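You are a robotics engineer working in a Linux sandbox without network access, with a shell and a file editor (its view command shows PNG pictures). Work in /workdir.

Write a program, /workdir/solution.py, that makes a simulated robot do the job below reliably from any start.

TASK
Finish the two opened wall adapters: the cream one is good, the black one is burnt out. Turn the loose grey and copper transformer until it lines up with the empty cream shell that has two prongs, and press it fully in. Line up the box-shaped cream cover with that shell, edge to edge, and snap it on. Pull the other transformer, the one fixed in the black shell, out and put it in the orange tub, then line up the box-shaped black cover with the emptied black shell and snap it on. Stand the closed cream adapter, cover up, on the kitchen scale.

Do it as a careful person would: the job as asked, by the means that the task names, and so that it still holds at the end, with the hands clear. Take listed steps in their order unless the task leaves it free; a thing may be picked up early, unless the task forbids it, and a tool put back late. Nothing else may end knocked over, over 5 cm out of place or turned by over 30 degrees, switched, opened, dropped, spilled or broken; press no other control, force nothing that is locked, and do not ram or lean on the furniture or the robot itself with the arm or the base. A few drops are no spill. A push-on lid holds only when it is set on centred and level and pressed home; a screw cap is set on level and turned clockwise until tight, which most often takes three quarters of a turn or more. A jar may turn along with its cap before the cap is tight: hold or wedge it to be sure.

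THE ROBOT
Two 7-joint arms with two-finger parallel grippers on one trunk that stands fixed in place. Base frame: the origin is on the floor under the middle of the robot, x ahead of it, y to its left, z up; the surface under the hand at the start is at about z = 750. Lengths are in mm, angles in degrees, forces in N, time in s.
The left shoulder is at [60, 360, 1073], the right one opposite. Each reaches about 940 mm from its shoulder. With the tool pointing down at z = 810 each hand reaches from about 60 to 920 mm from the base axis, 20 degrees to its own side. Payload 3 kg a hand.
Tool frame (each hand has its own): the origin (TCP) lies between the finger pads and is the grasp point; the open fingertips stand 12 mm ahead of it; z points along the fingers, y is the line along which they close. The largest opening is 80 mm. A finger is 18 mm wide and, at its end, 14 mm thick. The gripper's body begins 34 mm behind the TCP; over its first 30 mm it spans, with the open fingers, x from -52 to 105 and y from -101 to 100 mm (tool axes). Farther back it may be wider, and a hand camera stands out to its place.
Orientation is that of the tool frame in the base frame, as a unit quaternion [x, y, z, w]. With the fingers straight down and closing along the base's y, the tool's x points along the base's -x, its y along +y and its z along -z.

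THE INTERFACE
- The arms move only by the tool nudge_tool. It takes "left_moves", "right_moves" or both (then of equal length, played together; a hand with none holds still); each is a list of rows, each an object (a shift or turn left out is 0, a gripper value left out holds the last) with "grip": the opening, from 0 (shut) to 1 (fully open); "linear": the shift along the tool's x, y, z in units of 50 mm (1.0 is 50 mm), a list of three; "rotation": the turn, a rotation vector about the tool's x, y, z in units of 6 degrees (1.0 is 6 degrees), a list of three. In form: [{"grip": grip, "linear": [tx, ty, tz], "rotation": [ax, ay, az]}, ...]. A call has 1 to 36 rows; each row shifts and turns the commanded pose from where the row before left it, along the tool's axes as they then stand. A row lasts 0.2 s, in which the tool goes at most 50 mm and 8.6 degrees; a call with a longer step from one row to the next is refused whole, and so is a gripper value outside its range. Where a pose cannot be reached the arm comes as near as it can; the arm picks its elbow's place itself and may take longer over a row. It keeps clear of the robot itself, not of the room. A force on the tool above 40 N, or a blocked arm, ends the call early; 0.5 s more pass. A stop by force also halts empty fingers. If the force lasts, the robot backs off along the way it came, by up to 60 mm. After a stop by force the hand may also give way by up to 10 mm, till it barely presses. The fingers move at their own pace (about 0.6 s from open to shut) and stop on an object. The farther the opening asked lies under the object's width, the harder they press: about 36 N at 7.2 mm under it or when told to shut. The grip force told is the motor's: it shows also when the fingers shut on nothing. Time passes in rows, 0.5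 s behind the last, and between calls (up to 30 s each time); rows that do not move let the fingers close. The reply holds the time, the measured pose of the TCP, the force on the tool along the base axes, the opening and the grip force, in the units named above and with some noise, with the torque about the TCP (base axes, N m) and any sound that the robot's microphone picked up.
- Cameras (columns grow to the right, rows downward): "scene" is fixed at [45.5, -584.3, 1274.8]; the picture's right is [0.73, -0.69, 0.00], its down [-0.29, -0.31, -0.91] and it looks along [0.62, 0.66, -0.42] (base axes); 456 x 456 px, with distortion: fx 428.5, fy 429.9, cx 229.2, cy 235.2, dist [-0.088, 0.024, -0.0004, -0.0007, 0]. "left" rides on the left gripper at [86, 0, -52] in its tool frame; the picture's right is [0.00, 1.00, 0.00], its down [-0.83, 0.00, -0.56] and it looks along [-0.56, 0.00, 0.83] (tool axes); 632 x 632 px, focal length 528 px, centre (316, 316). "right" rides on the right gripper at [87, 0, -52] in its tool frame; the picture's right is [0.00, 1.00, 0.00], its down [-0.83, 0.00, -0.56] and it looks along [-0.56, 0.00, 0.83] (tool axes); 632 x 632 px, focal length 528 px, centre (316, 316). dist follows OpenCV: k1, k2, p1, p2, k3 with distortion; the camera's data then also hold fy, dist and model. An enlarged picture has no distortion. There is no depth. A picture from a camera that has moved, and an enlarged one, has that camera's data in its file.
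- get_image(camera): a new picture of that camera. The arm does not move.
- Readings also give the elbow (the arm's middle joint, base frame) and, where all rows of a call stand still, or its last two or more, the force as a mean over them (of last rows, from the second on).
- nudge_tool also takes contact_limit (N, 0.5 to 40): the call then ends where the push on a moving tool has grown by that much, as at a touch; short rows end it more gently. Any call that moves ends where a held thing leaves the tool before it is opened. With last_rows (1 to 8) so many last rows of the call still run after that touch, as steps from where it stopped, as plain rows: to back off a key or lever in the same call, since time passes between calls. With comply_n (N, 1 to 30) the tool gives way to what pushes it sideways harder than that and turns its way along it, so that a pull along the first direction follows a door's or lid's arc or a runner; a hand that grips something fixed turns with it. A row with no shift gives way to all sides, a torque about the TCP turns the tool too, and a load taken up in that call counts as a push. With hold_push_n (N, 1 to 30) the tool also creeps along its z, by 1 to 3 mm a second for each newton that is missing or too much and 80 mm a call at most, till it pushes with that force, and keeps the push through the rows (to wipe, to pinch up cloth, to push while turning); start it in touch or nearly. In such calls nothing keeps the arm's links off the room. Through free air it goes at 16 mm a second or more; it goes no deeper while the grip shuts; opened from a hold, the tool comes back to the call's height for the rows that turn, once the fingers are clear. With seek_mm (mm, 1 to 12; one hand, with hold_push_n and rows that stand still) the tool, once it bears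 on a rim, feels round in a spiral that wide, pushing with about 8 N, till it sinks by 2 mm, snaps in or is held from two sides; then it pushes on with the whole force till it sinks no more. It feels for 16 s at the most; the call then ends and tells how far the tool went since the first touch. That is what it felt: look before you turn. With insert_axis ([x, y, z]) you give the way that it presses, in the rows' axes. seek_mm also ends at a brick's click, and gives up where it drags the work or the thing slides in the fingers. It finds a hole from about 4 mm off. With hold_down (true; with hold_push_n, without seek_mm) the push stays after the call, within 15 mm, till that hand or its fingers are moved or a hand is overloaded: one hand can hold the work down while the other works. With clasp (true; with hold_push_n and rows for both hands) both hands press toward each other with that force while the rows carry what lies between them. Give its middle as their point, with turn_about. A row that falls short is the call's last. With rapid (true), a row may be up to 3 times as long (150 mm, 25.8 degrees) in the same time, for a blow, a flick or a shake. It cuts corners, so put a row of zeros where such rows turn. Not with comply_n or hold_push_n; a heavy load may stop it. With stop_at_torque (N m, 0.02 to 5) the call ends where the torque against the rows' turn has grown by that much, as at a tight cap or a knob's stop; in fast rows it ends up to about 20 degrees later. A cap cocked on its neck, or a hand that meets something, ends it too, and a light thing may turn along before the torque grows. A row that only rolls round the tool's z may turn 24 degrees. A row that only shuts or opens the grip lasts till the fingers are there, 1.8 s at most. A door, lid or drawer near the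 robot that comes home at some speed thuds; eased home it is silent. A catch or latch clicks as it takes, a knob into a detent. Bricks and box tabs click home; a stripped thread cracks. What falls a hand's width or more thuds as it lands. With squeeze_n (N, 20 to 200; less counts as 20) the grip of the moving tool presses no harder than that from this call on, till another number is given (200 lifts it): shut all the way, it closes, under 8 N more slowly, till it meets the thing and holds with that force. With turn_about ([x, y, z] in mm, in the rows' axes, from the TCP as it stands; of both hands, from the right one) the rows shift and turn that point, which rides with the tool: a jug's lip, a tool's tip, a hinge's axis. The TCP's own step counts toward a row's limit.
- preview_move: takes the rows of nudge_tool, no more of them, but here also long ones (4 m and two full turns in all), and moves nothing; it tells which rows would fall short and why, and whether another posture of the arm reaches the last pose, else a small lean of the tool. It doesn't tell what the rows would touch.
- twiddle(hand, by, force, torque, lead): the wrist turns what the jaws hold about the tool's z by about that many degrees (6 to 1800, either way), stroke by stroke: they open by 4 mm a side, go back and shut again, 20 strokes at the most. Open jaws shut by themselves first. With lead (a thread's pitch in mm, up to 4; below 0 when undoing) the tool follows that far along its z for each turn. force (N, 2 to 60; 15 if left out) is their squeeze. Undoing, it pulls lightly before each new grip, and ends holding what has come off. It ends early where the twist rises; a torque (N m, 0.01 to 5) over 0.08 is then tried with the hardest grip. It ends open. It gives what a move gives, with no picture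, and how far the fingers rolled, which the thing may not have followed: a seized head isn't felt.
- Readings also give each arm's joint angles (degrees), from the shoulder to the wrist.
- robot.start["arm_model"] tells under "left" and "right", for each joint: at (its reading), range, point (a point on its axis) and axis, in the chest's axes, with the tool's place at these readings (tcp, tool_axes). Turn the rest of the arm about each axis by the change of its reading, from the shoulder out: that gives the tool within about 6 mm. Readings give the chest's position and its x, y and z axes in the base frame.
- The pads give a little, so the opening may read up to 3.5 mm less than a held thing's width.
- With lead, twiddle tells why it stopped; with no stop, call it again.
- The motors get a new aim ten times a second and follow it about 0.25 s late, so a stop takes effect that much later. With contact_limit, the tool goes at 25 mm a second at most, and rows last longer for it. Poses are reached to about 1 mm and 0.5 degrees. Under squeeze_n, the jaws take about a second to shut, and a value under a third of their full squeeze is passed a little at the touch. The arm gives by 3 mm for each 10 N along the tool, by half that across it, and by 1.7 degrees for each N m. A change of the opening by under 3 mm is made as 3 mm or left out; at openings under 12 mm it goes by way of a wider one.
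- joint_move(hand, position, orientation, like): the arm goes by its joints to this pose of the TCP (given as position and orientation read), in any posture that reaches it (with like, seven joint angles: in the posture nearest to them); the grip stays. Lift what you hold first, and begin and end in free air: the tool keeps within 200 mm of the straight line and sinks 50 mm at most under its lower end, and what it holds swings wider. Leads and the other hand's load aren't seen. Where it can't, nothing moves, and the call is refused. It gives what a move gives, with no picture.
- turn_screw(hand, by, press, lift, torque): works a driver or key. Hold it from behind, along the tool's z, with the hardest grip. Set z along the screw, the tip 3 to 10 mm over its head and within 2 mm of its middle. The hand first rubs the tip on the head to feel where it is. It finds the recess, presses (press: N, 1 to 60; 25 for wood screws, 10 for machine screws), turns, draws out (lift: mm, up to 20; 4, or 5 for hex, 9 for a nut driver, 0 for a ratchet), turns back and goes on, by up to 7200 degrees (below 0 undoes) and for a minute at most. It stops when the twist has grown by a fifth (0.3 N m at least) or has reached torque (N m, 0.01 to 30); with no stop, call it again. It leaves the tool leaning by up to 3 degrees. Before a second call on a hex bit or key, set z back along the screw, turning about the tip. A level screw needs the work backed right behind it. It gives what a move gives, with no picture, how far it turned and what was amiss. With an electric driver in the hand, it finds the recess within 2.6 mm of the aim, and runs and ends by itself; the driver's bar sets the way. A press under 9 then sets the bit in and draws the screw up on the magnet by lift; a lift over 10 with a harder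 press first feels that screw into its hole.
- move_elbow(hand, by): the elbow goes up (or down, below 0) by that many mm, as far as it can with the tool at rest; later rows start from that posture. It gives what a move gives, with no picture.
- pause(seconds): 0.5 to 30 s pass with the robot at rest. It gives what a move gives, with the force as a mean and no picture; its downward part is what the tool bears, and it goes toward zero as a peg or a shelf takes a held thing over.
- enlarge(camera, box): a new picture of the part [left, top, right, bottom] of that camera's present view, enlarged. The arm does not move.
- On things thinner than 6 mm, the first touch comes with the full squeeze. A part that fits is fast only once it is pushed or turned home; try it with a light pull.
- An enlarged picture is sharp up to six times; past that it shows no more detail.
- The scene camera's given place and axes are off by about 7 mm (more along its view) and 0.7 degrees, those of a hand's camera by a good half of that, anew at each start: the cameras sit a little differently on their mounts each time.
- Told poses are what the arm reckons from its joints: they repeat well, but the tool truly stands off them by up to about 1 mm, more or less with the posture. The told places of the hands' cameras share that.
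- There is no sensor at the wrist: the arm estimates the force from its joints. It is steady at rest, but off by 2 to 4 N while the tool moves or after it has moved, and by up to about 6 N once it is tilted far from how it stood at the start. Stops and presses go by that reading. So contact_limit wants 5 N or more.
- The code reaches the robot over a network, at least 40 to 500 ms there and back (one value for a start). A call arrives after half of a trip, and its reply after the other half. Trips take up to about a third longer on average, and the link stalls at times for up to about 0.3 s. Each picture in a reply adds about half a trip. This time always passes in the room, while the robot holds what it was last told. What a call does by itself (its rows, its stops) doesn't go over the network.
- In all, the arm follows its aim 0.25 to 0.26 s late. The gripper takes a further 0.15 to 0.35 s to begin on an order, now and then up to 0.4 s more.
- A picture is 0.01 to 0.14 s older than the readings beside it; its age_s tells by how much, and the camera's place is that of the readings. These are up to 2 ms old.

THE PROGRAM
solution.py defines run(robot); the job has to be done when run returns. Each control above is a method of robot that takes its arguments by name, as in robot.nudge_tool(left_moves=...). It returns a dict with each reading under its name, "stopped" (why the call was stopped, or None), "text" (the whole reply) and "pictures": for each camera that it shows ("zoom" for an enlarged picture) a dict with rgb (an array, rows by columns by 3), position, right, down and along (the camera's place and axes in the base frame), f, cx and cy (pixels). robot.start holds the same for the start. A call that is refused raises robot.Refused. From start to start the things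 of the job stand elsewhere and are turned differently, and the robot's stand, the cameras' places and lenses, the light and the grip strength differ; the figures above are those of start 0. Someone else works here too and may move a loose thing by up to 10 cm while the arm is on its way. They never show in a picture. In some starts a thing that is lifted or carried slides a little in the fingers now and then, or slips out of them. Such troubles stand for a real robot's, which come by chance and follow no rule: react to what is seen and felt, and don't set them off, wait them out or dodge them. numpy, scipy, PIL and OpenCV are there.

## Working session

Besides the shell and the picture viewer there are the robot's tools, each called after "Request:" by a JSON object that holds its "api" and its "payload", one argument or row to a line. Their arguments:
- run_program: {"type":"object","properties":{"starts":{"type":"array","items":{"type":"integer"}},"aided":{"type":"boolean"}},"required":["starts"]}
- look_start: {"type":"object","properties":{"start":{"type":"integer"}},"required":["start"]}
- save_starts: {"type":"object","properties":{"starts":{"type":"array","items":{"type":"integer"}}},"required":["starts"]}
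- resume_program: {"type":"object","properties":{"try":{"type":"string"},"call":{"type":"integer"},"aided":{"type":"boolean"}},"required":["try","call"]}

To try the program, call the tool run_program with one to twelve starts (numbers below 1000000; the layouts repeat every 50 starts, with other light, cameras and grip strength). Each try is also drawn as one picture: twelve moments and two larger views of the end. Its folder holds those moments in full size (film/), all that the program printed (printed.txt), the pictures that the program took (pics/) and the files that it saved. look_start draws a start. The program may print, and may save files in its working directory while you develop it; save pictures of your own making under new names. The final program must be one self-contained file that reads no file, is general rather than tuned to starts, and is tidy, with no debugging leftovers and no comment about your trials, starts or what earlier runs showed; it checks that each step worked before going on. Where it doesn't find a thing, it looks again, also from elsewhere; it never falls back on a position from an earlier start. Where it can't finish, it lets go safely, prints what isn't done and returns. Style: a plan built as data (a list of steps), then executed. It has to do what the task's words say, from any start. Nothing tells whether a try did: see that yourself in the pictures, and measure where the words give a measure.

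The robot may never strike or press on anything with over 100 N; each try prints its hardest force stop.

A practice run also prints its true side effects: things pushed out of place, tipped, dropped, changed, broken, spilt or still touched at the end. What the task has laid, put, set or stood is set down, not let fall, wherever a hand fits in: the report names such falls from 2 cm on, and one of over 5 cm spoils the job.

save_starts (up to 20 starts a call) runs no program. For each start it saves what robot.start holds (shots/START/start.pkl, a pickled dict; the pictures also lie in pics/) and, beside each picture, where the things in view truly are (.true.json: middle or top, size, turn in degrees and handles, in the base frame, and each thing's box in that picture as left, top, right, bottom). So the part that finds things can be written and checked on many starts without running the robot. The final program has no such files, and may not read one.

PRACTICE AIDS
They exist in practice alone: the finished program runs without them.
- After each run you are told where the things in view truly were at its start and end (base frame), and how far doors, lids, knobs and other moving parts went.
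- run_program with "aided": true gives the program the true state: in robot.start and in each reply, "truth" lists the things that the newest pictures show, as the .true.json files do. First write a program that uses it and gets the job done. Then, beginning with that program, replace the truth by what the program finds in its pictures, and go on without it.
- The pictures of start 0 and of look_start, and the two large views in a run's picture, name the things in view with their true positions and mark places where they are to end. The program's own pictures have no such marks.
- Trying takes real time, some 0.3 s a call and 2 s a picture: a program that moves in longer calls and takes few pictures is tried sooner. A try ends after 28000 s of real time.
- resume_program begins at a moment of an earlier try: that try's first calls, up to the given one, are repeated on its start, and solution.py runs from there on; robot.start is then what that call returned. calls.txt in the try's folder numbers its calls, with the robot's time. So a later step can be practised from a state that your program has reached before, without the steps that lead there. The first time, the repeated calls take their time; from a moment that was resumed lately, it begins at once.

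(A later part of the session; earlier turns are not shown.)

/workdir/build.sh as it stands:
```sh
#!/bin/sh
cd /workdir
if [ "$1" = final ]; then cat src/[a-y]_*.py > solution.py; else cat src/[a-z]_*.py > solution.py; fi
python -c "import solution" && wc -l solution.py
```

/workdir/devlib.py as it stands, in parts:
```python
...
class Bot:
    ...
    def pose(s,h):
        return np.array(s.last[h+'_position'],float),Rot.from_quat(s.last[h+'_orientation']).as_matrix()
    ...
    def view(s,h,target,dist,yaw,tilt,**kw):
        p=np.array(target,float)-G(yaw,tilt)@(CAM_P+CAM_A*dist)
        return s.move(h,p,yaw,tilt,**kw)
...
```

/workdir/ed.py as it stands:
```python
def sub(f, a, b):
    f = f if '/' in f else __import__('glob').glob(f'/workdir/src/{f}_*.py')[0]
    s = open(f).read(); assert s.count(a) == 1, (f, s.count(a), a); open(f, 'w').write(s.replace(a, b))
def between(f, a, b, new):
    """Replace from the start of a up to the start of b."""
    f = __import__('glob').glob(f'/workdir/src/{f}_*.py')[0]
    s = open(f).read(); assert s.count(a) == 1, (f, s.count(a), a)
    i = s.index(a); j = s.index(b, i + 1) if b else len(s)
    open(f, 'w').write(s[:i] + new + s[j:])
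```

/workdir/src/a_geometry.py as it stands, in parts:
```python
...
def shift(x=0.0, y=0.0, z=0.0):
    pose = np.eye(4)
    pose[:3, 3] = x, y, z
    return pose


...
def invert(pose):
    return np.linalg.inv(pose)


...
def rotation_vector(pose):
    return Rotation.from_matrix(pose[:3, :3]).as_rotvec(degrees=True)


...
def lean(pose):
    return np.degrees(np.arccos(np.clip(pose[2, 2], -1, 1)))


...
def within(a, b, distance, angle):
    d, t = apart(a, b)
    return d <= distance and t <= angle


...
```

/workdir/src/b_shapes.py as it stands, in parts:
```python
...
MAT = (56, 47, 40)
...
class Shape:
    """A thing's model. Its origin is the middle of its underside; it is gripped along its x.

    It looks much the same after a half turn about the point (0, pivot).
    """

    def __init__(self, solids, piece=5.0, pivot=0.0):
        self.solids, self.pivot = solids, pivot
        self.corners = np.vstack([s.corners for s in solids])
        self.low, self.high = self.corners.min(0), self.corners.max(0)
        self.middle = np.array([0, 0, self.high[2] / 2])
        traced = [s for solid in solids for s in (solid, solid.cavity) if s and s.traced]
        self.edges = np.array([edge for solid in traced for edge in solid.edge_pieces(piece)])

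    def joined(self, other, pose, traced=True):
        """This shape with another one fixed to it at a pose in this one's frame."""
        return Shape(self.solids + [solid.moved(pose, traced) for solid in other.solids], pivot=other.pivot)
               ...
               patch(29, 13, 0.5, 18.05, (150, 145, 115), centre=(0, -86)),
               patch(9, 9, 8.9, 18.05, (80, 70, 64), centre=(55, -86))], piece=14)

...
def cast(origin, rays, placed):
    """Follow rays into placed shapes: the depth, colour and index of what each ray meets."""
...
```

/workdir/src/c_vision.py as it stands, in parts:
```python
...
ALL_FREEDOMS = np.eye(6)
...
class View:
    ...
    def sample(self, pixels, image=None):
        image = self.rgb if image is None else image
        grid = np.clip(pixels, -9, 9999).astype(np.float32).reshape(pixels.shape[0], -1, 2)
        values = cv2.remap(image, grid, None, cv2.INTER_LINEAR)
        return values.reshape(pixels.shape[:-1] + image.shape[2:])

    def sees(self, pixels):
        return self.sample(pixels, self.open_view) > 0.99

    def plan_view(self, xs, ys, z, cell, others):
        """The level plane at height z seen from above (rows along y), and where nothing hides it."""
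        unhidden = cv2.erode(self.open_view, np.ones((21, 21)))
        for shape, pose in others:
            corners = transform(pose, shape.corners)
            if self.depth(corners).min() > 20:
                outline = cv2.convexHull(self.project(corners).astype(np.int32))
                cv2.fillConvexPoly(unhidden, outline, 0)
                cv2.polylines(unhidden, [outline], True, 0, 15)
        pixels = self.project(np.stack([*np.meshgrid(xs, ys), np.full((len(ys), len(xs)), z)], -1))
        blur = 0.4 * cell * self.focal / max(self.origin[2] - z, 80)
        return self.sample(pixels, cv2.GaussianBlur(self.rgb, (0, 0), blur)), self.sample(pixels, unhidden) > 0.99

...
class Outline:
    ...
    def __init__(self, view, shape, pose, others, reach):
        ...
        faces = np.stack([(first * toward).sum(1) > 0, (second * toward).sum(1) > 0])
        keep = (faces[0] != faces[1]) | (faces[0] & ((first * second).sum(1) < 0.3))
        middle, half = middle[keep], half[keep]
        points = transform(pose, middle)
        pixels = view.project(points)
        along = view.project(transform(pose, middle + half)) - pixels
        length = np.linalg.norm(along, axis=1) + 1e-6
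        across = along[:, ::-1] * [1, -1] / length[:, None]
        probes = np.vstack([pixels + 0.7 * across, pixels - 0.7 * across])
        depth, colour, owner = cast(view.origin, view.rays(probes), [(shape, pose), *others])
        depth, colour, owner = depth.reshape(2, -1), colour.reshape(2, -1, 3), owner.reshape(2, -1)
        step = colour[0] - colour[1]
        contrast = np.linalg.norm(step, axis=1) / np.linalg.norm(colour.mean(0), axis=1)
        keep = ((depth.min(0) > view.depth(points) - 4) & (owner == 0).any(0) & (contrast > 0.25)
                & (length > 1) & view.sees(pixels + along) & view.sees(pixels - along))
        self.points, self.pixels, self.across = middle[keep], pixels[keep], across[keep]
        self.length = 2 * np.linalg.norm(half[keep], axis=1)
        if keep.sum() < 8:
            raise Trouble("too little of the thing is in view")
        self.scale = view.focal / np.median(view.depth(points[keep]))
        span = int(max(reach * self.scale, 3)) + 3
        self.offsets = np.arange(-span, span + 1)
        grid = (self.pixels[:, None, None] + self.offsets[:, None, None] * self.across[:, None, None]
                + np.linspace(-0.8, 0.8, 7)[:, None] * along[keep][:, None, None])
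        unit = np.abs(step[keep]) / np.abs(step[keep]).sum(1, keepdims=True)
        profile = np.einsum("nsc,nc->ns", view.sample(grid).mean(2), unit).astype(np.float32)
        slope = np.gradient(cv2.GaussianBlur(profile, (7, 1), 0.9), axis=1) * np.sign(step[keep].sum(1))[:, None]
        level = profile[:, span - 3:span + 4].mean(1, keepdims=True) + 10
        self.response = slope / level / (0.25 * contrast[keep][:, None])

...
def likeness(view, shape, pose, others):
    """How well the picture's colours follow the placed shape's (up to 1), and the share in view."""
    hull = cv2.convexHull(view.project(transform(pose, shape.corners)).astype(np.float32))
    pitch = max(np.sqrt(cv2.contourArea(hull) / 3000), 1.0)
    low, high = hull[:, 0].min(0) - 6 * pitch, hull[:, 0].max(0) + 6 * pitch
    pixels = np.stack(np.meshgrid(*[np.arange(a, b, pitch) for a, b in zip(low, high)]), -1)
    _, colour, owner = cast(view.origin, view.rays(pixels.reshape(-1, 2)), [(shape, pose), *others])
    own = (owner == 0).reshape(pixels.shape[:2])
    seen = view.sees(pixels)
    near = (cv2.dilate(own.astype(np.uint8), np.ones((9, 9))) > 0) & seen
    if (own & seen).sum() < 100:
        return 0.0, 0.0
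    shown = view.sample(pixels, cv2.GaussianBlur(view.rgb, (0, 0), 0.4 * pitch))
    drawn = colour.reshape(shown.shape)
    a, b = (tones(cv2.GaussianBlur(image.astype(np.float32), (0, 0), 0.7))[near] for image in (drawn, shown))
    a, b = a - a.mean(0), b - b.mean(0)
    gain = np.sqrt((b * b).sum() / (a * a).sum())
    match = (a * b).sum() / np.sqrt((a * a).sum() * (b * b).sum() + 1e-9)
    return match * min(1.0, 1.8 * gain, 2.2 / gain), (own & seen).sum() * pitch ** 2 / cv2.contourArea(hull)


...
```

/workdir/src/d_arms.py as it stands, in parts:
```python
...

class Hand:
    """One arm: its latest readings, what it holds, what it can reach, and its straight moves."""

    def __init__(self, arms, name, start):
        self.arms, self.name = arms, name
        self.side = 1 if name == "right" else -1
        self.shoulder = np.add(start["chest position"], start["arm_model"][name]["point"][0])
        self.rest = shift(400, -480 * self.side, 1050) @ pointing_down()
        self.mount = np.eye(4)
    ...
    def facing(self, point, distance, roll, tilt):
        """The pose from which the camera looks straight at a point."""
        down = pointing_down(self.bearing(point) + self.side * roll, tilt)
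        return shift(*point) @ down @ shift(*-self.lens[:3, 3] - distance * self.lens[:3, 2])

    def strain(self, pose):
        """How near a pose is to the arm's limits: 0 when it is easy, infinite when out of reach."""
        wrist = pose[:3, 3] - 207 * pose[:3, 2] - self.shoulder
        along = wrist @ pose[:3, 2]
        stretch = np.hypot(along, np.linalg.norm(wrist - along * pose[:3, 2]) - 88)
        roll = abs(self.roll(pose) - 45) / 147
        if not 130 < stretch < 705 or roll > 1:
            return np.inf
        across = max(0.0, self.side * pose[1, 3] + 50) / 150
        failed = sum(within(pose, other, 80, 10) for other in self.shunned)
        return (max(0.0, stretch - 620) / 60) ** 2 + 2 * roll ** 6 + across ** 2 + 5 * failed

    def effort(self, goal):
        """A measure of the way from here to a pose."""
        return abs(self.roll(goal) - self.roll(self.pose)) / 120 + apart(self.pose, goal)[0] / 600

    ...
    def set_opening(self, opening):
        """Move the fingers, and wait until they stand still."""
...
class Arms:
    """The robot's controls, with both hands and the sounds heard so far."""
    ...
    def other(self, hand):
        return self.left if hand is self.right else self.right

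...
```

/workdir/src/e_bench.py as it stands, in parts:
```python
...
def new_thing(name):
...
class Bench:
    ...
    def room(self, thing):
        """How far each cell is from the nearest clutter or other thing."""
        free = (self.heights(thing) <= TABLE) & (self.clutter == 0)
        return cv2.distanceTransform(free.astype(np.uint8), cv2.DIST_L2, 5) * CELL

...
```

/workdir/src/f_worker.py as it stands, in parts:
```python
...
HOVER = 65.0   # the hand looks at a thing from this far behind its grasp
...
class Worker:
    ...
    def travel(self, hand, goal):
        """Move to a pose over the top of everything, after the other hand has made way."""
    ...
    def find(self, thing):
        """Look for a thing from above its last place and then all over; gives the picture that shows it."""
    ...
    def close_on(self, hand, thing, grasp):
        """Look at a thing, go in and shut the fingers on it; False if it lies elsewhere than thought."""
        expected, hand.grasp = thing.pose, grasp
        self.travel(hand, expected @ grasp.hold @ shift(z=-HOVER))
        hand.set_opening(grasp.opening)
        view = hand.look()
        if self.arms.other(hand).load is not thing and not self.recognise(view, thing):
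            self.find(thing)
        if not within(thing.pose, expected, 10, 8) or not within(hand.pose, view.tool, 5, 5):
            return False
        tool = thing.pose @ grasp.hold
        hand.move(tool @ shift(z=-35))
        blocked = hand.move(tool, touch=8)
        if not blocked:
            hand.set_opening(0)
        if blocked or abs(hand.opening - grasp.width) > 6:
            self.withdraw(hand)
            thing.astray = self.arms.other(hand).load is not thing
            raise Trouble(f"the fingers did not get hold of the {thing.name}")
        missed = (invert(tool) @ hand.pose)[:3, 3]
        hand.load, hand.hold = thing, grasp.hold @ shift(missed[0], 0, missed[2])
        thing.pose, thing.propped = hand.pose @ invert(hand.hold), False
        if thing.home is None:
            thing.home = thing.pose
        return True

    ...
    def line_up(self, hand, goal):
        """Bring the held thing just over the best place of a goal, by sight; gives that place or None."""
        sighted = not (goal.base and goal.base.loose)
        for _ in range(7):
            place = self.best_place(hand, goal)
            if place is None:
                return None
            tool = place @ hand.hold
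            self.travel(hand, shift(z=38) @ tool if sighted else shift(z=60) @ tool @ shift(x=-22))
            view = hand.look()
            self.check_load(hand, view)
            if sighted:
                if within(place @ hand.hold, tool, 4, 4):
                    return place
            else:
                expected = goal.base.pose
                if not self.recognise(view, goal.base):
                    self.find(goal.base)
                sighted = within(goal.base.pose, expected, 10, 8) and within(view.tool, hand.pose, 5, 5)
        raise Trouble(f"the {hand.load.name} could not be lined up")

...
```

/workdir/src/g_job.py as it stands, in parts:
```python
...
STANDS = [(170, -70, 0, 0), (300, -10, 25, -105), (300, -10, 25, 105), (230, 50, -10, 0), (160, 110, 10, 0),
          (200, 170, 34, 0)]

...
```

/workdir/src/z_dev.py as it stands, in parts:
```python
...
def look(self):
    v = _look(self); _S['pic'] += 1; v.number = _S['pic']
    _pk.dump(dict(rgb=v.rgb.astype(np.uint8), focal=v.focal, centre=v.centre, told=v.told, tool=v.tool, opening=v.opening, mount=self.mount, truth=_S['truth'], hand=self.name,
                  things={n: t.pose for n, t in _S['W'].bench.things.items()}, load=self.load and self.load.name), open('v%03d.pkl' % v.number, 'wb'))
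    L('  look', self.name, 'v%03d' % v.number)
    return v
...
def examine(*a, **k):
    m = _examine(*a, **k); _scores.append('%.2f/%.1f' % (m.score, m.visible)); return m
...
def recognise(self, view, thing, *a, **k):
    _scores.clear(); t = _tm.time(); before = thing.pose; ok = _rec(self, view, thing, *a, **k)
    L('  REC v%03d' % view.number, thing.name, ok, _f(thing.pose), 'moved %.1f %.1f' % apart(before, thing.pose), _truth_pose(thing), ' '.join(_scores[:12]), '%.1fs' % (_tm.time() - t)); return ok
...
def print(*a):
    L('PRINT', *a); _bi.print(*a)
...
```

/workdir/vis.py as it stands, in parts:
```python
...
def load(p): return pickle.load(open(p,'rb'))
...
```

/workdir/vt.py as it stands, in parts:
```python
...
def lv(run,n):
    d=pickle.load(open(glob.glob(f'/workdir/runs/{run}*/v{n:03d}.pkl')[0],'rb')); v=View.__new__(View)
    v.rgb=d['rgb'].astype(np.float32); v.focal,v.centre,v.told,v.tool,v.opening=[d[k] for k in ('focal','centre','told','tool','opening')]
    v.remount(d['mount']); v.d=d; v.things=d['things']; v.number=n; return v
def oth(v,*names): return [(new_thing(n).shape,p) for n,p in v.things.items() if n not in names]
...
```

View /workdir/my/m.png

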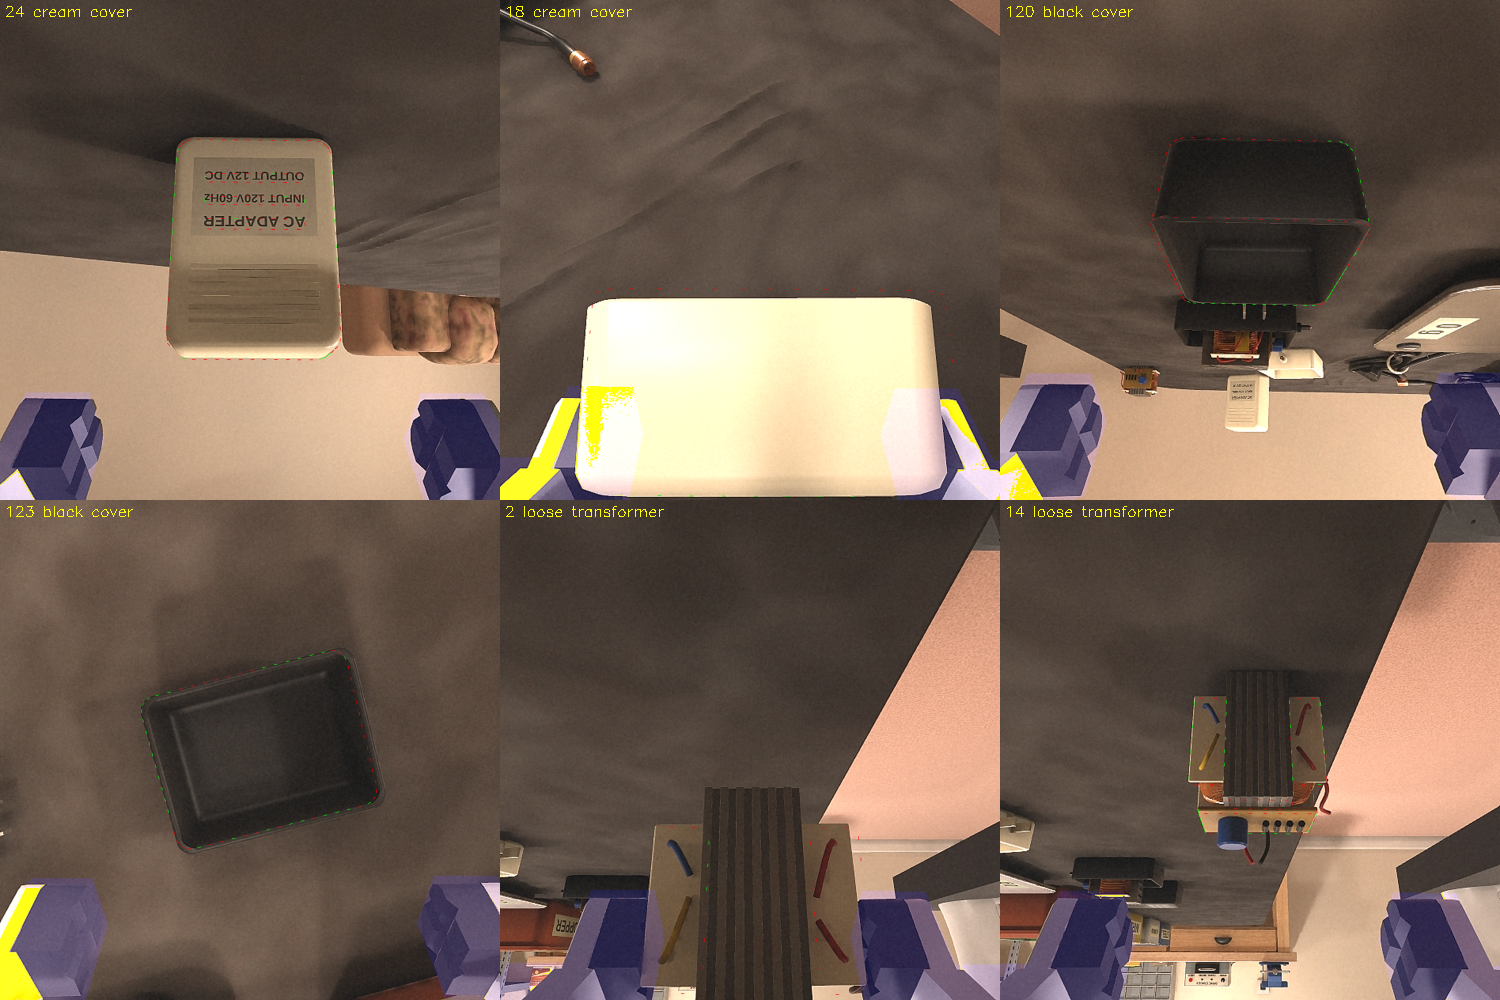

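```bash
cd /workdir && python - <<'EOF'
from ed import *
sub('b','''    It looks much the same after a half turn about the point (0, pivot).
    """

    def __init__(self, solids, piece=5.0, pivot=0.0):
        self.solids, self.pivot = solids, pivot
''','''    It looks much the same after a half turn about the point (0, pivot). A shiny one mirrors the room.
    """

    def __init__(self, solids, piece=5.0, pivot=0.0, shiny=False):
        self.solids, self.pivot, self.shiny = solids, pivot, shiny
''')
sub('b','centre=(55, -86))], piece=14)','centre=(55, -86))], piece=14, shiny=True)')
sub('c','''    def plan_view(''','''    def draw(self, pixels, shape, pose, others):
        """What some pixels should show of a placed shape and its surroundings.

        Gives their depth and colour, which of them lie on the shape, and which show a background that
        cannot be foretold: a shiny thing, or the room beyond the table.
        """
        rays = self.rays(pixels.reshape(-1, 2))
        depth, colour, owner = cast(self.origin, rays, [(shape, pose), *others])
        shiny = [index for index, (other, _) in enumerate(others, 1) if other.shiny]
        unknown = np.isin(owner, shiny) | ((owner < 0) & (rays[:, 2] > -0.25))
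        colour[unknown] = MAT
        return [part.reshape(pixels.shape[:-1] + part.shape[1:]) for part in (depth, colour, owner == 0, unknown)]

    def plan_view(''')
between('c','        probes = np.vstack','        step = colour[0]','''        probes = np.stack([pixels + 0.7 * across, pixels - 0.7 * across])
        depth, colour, own, unknown = view.draw(probes, shape, pose, others)
''')
sub('c','& (owner == 0).any(0) &','& own.any(0) &')
sub('c','''        slope = np.gradient(cv2.GaussianBlur(profile, (7, 1), 0.9), axis=1) * np.sign(step[keep].sum(1))[:, None]
''','''        slope = np.gradient(cv2.GaussianBlur(profile, (7, 1), 0.9), axis=1)
        slope *= np.sign(np.where(unknown.any(0)[keep, None], slope, step[keep].sum(1, keepdims=True)))
''')
between('c','    _, colour, owner = cast(view.origin, view.rays(pixels.reshape','    a, b = (tones','''    _, drawn, own, unknown = view.draw(pixels, shape, pose, others)
    seen = view.sees(pixels)
    near = (cv2.dilate(own.astype(np.uint8), np.ones((9, 9))) > 0) & seen
    near &= cv2.dilate(unknown.astype(np.uint8), np.ones((3, 3))) == 0
    if (own & near).sum() < 100:
        return 0.0, 0.0
    shown = view.sample(pixels, cv2.GaussianBlur(view.rgb, (0, 0), 0.4 * pitch))
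''')
between('d','    def strain(','        across = max','''    def strain(self, pose):
        """How near a pose is to the arm's limits: 0 when it is easy, infinite when out of reach."""
        flange = pose[:3, 3] - FLANGE * pose[:3, 2] - self.shoulder
        along = flange @ pose[:3, 2]
        stretch = np.hypot(along, np.linalg.norm(flange - along * pose[:3, 2]) - WRIST)
        roll = abs(self.roll(pose) - 45) / 147
        if not 130 < stretch < 705 or roll > 1:
            return np.inf
        radius = np.hypot(*flange[:2])
        outward = np.arctan2(pose[:2, 2] @ flange[:2] / radius, -pose[2, 2])
        forearm = (np.arctan2(WRIST * np.sin(outward) - flange[2], radius - WRIST * np.cos(outward))
                   + np.arccos((stretch ** 2 + FOREARM ** 2 - UPPER_ARM ** 2) / (2 * stretch * FOREARM)))
        if np.degrees(forearm + outward) > 104:   # the wrist bends back no farther
            return np.inf
''')
sub('d','class Hand:','''UPPER_ARM, FOREARM, WRIST, FLANGE = 327.0, 393.0, 88.0, 207.0


class Hand:''')
sub('f','''        view = hand.look()
        if self.arms.other(hand).load is not thing and not self.recognise(view, thing):
            self.find(thing)
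        if not within(thing.pose, expected, 10, 8) or not within(hand.pose, view.tool, 5, 5):
            return False
        tool = thing.pose @ grasp.hold
''','''        hidden = self.arms.other(hand).load is not thing and not self.recognise(hand.look(), thing)
        if hidden:
            self.find(thing)
        if not within(thing.pose, expected, 10, 8):
            return False
        tool = thing.pose @ grasp.hold
        if hidden:
            self.travel(hand, tool @ shift(z=-HOVER))
            hand.set_opening(grasp.opening)
''')
sub('f',' and within(view.tool, hand.pose, 5, 5)','')
EOF
cat > t15.py <<'EOF'
from vt import *
def sc(run,n,name=None,**k):
    v=lv(run,n); name=name or v.d['load']; th=new_thing(name)
    if v.d['load']==name: m=examine(v,th.shape,v.things[name],oth(v,name),fine=ALL_FREEDOMS,ranges=(2.,2.,3.))
    else: m=examine(v,th.shape,v.things[name],oth(v,name))
    al=likeness(v,th.shape,m.pose,oth(v,name))[0]
    e=invert(v.things[name])@m.pose
    print(run,n,name,'score %.2f like %.2f share %.2f'%(m.score,al,2*m.score-al),e[:3,3].round(1),rotation_vector(e).round(1))
for n in (54,59,64,69,55): sc('023_start7',n)
sc('023_start1',54); sc('023_start5',54); sc('023_start1',55,'cream adapter'); sc('023_start5',55,'cream adapter'); sc('023_start1',56,'cream adapter'); sc('023_start5',56,'cream adapter')
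sc('025',24,'cream cover'); sc('025',14,'loose transformer'); sc('025',2); sc('025',5); sc('025',124,'black cover')
EOF
python t15.py
cat > t16.py <<'EOF'
# strain of all poses that were really reached
from vt import *
import re
s0=pickle.load(open('shots/0/start.pkl','rb'))
class R: start=s0
A=Arms(R())
for f in sorted(glob.glob('runs/02[35]*/v*.pkl')):
    d=pickle.load(open(f,'rb')); h=getattr(A,d['hand'])
    if h.strain(d['tool'])==np.inf: print(f[5:],d['hand'],d['tool'][:3,3].round(),round(h.roll(d['tool'])),round(180-lean(d['tool'])))
EOF
python t16.py | head -30
```

```text
023_start7 54 cream adapter score 0.54 like 0.19 share 0.88 [-0.1  0.4  0.7] [-0.1 -0.5 -0.6]
023_start7 59 cream adapter score 0.61 like 0.31 share 0.90 [-0.  -0.1  0.7] [ 0.  -0.3 -0.3]
023_start7 64 cream adapter score 0.38 like -0.07 share 0.83 [-0.2  0.4  0. ] [1.4 0.2 0.1]
023_start7 69 cream adapter score 0.40 like 0.05 share 0.75 [-0.4  0.9  0.1] [ 1.5  0.  -0.1]
023_start7 55 cream adapter score 0.84 like 0.76 share 0.92 [-0.4  0.4  1.4] [-0.1 -0.5 -0.2]
023_start1 54 cream adapter score 0.73 like 0.84 share 0.62 [-0.5  2.   1. ] [ 1.5 -0.2  0.7]
023_start5 54 cream adapter score 0.53 like 0.45 share 0.60 [ 0.2 -0.1  0.7] [-0.1 -0.6 -0.3]
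023_start1 55 cream adapter score 0.90 like 0.93 share 0.87 [-0.3  1.3  0. ] [ 0.   0.  -0.2]
023_start5 55 cream adapter score 0.78 like 0.87 share 0.69 [-0.3 -0.1  0. ] [0.  0.  1.1]
023_start1 56 cream adapter score 0.77 like 0.69 share 0.86 [0.2 0.2 0. ] [0.  0.  0.1]
023_start5 56 cream adapter score 0.62 like 0.43 share 0.81 [0.3 0.5 0. ] [ 0.   0.  -0.2]
025 24 cream cover score 0.79 like 0.83 share 0.75 [0.2 0.1 2.2] [ 0.  -0.8  0. ]
025 14 loose transformer score 0.68 like 0.65 share 0.72 [-0.1  0.   2.6] [0. 0. 0.]
025 2 loose transformer score 0.73 like 0.67 share 0.80 [ 1.7  1.1 -1. ] [-0.  -0.5  0.6]
025 5 loose transformer score 0.76 like 0.64 share 0.88 [1.9 1.2 0.2] [ 2.7  0.5 -1.6]
025 124 black cover score 0.68 like 0.72 share 0.65 [ 0.8  2.  -0. ] [0.  0.  0.3]
023_start8/v015.pkl left [411. 186. 884.] 169 34
023_start8/v022.pkl right [ 427. -363.  884.] 169 34
025_start1/v018.pkl right [ 600. -305.  834.] 144 63
025_start1/v108.pkl right [ 426. -243.  830.] -18 30
```

```bash
cd /workdir && sed -i 's/(200, 170, 34, 0)\]/(220, 170, 20, 0)]/' src/g_job.py && ./build.sh && python - <<'EOF'
from vt import *
s0=pickle.load(open('shots/0/start.pkl','rb'))
class R: start=s0
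A=Arms(R())
for h,pts in ((A.right,[(420,-320),(470,-370),(620,-270),(620,-370)]),(A.left,[(400,220),(450,170),(600,270),(600,170)])):
    for p in pts: print(h.name,p,[round(float(h.strain(h.facing([*p,775],*s)@shift(y=a))),1) for *s,a in STANDS])
EOF
```

```text
1703 solution.py
right (420, -320) [0.5, 0.0, 0.0, 0.0, 0.0, 0.8]
right (470, -370) [0.5, 0.0, 0.0, 0.0, 0.0, 0.8]
right (620, -270) [0.5, 0.0, 0.0, 0.0, 0.0, 0.8]
right (620, -370) [0.5, 0.0, 0.0, 0.0, 0.0, 0.8]
left (400, 220) [0.5, 0.0, 0.0, 0.0, 0.0, 0.7]
left (450, 170) [0.5, 0.0, 0.0, 0.0, 0.0, 0.7]
left (600, 270) [0.5, 0.0, 0.0, 0.0, 0.0, 0.8]
left (600, 170) [0.5, 0.0, 0.0, 0.0, 0.0, 0.8]
```

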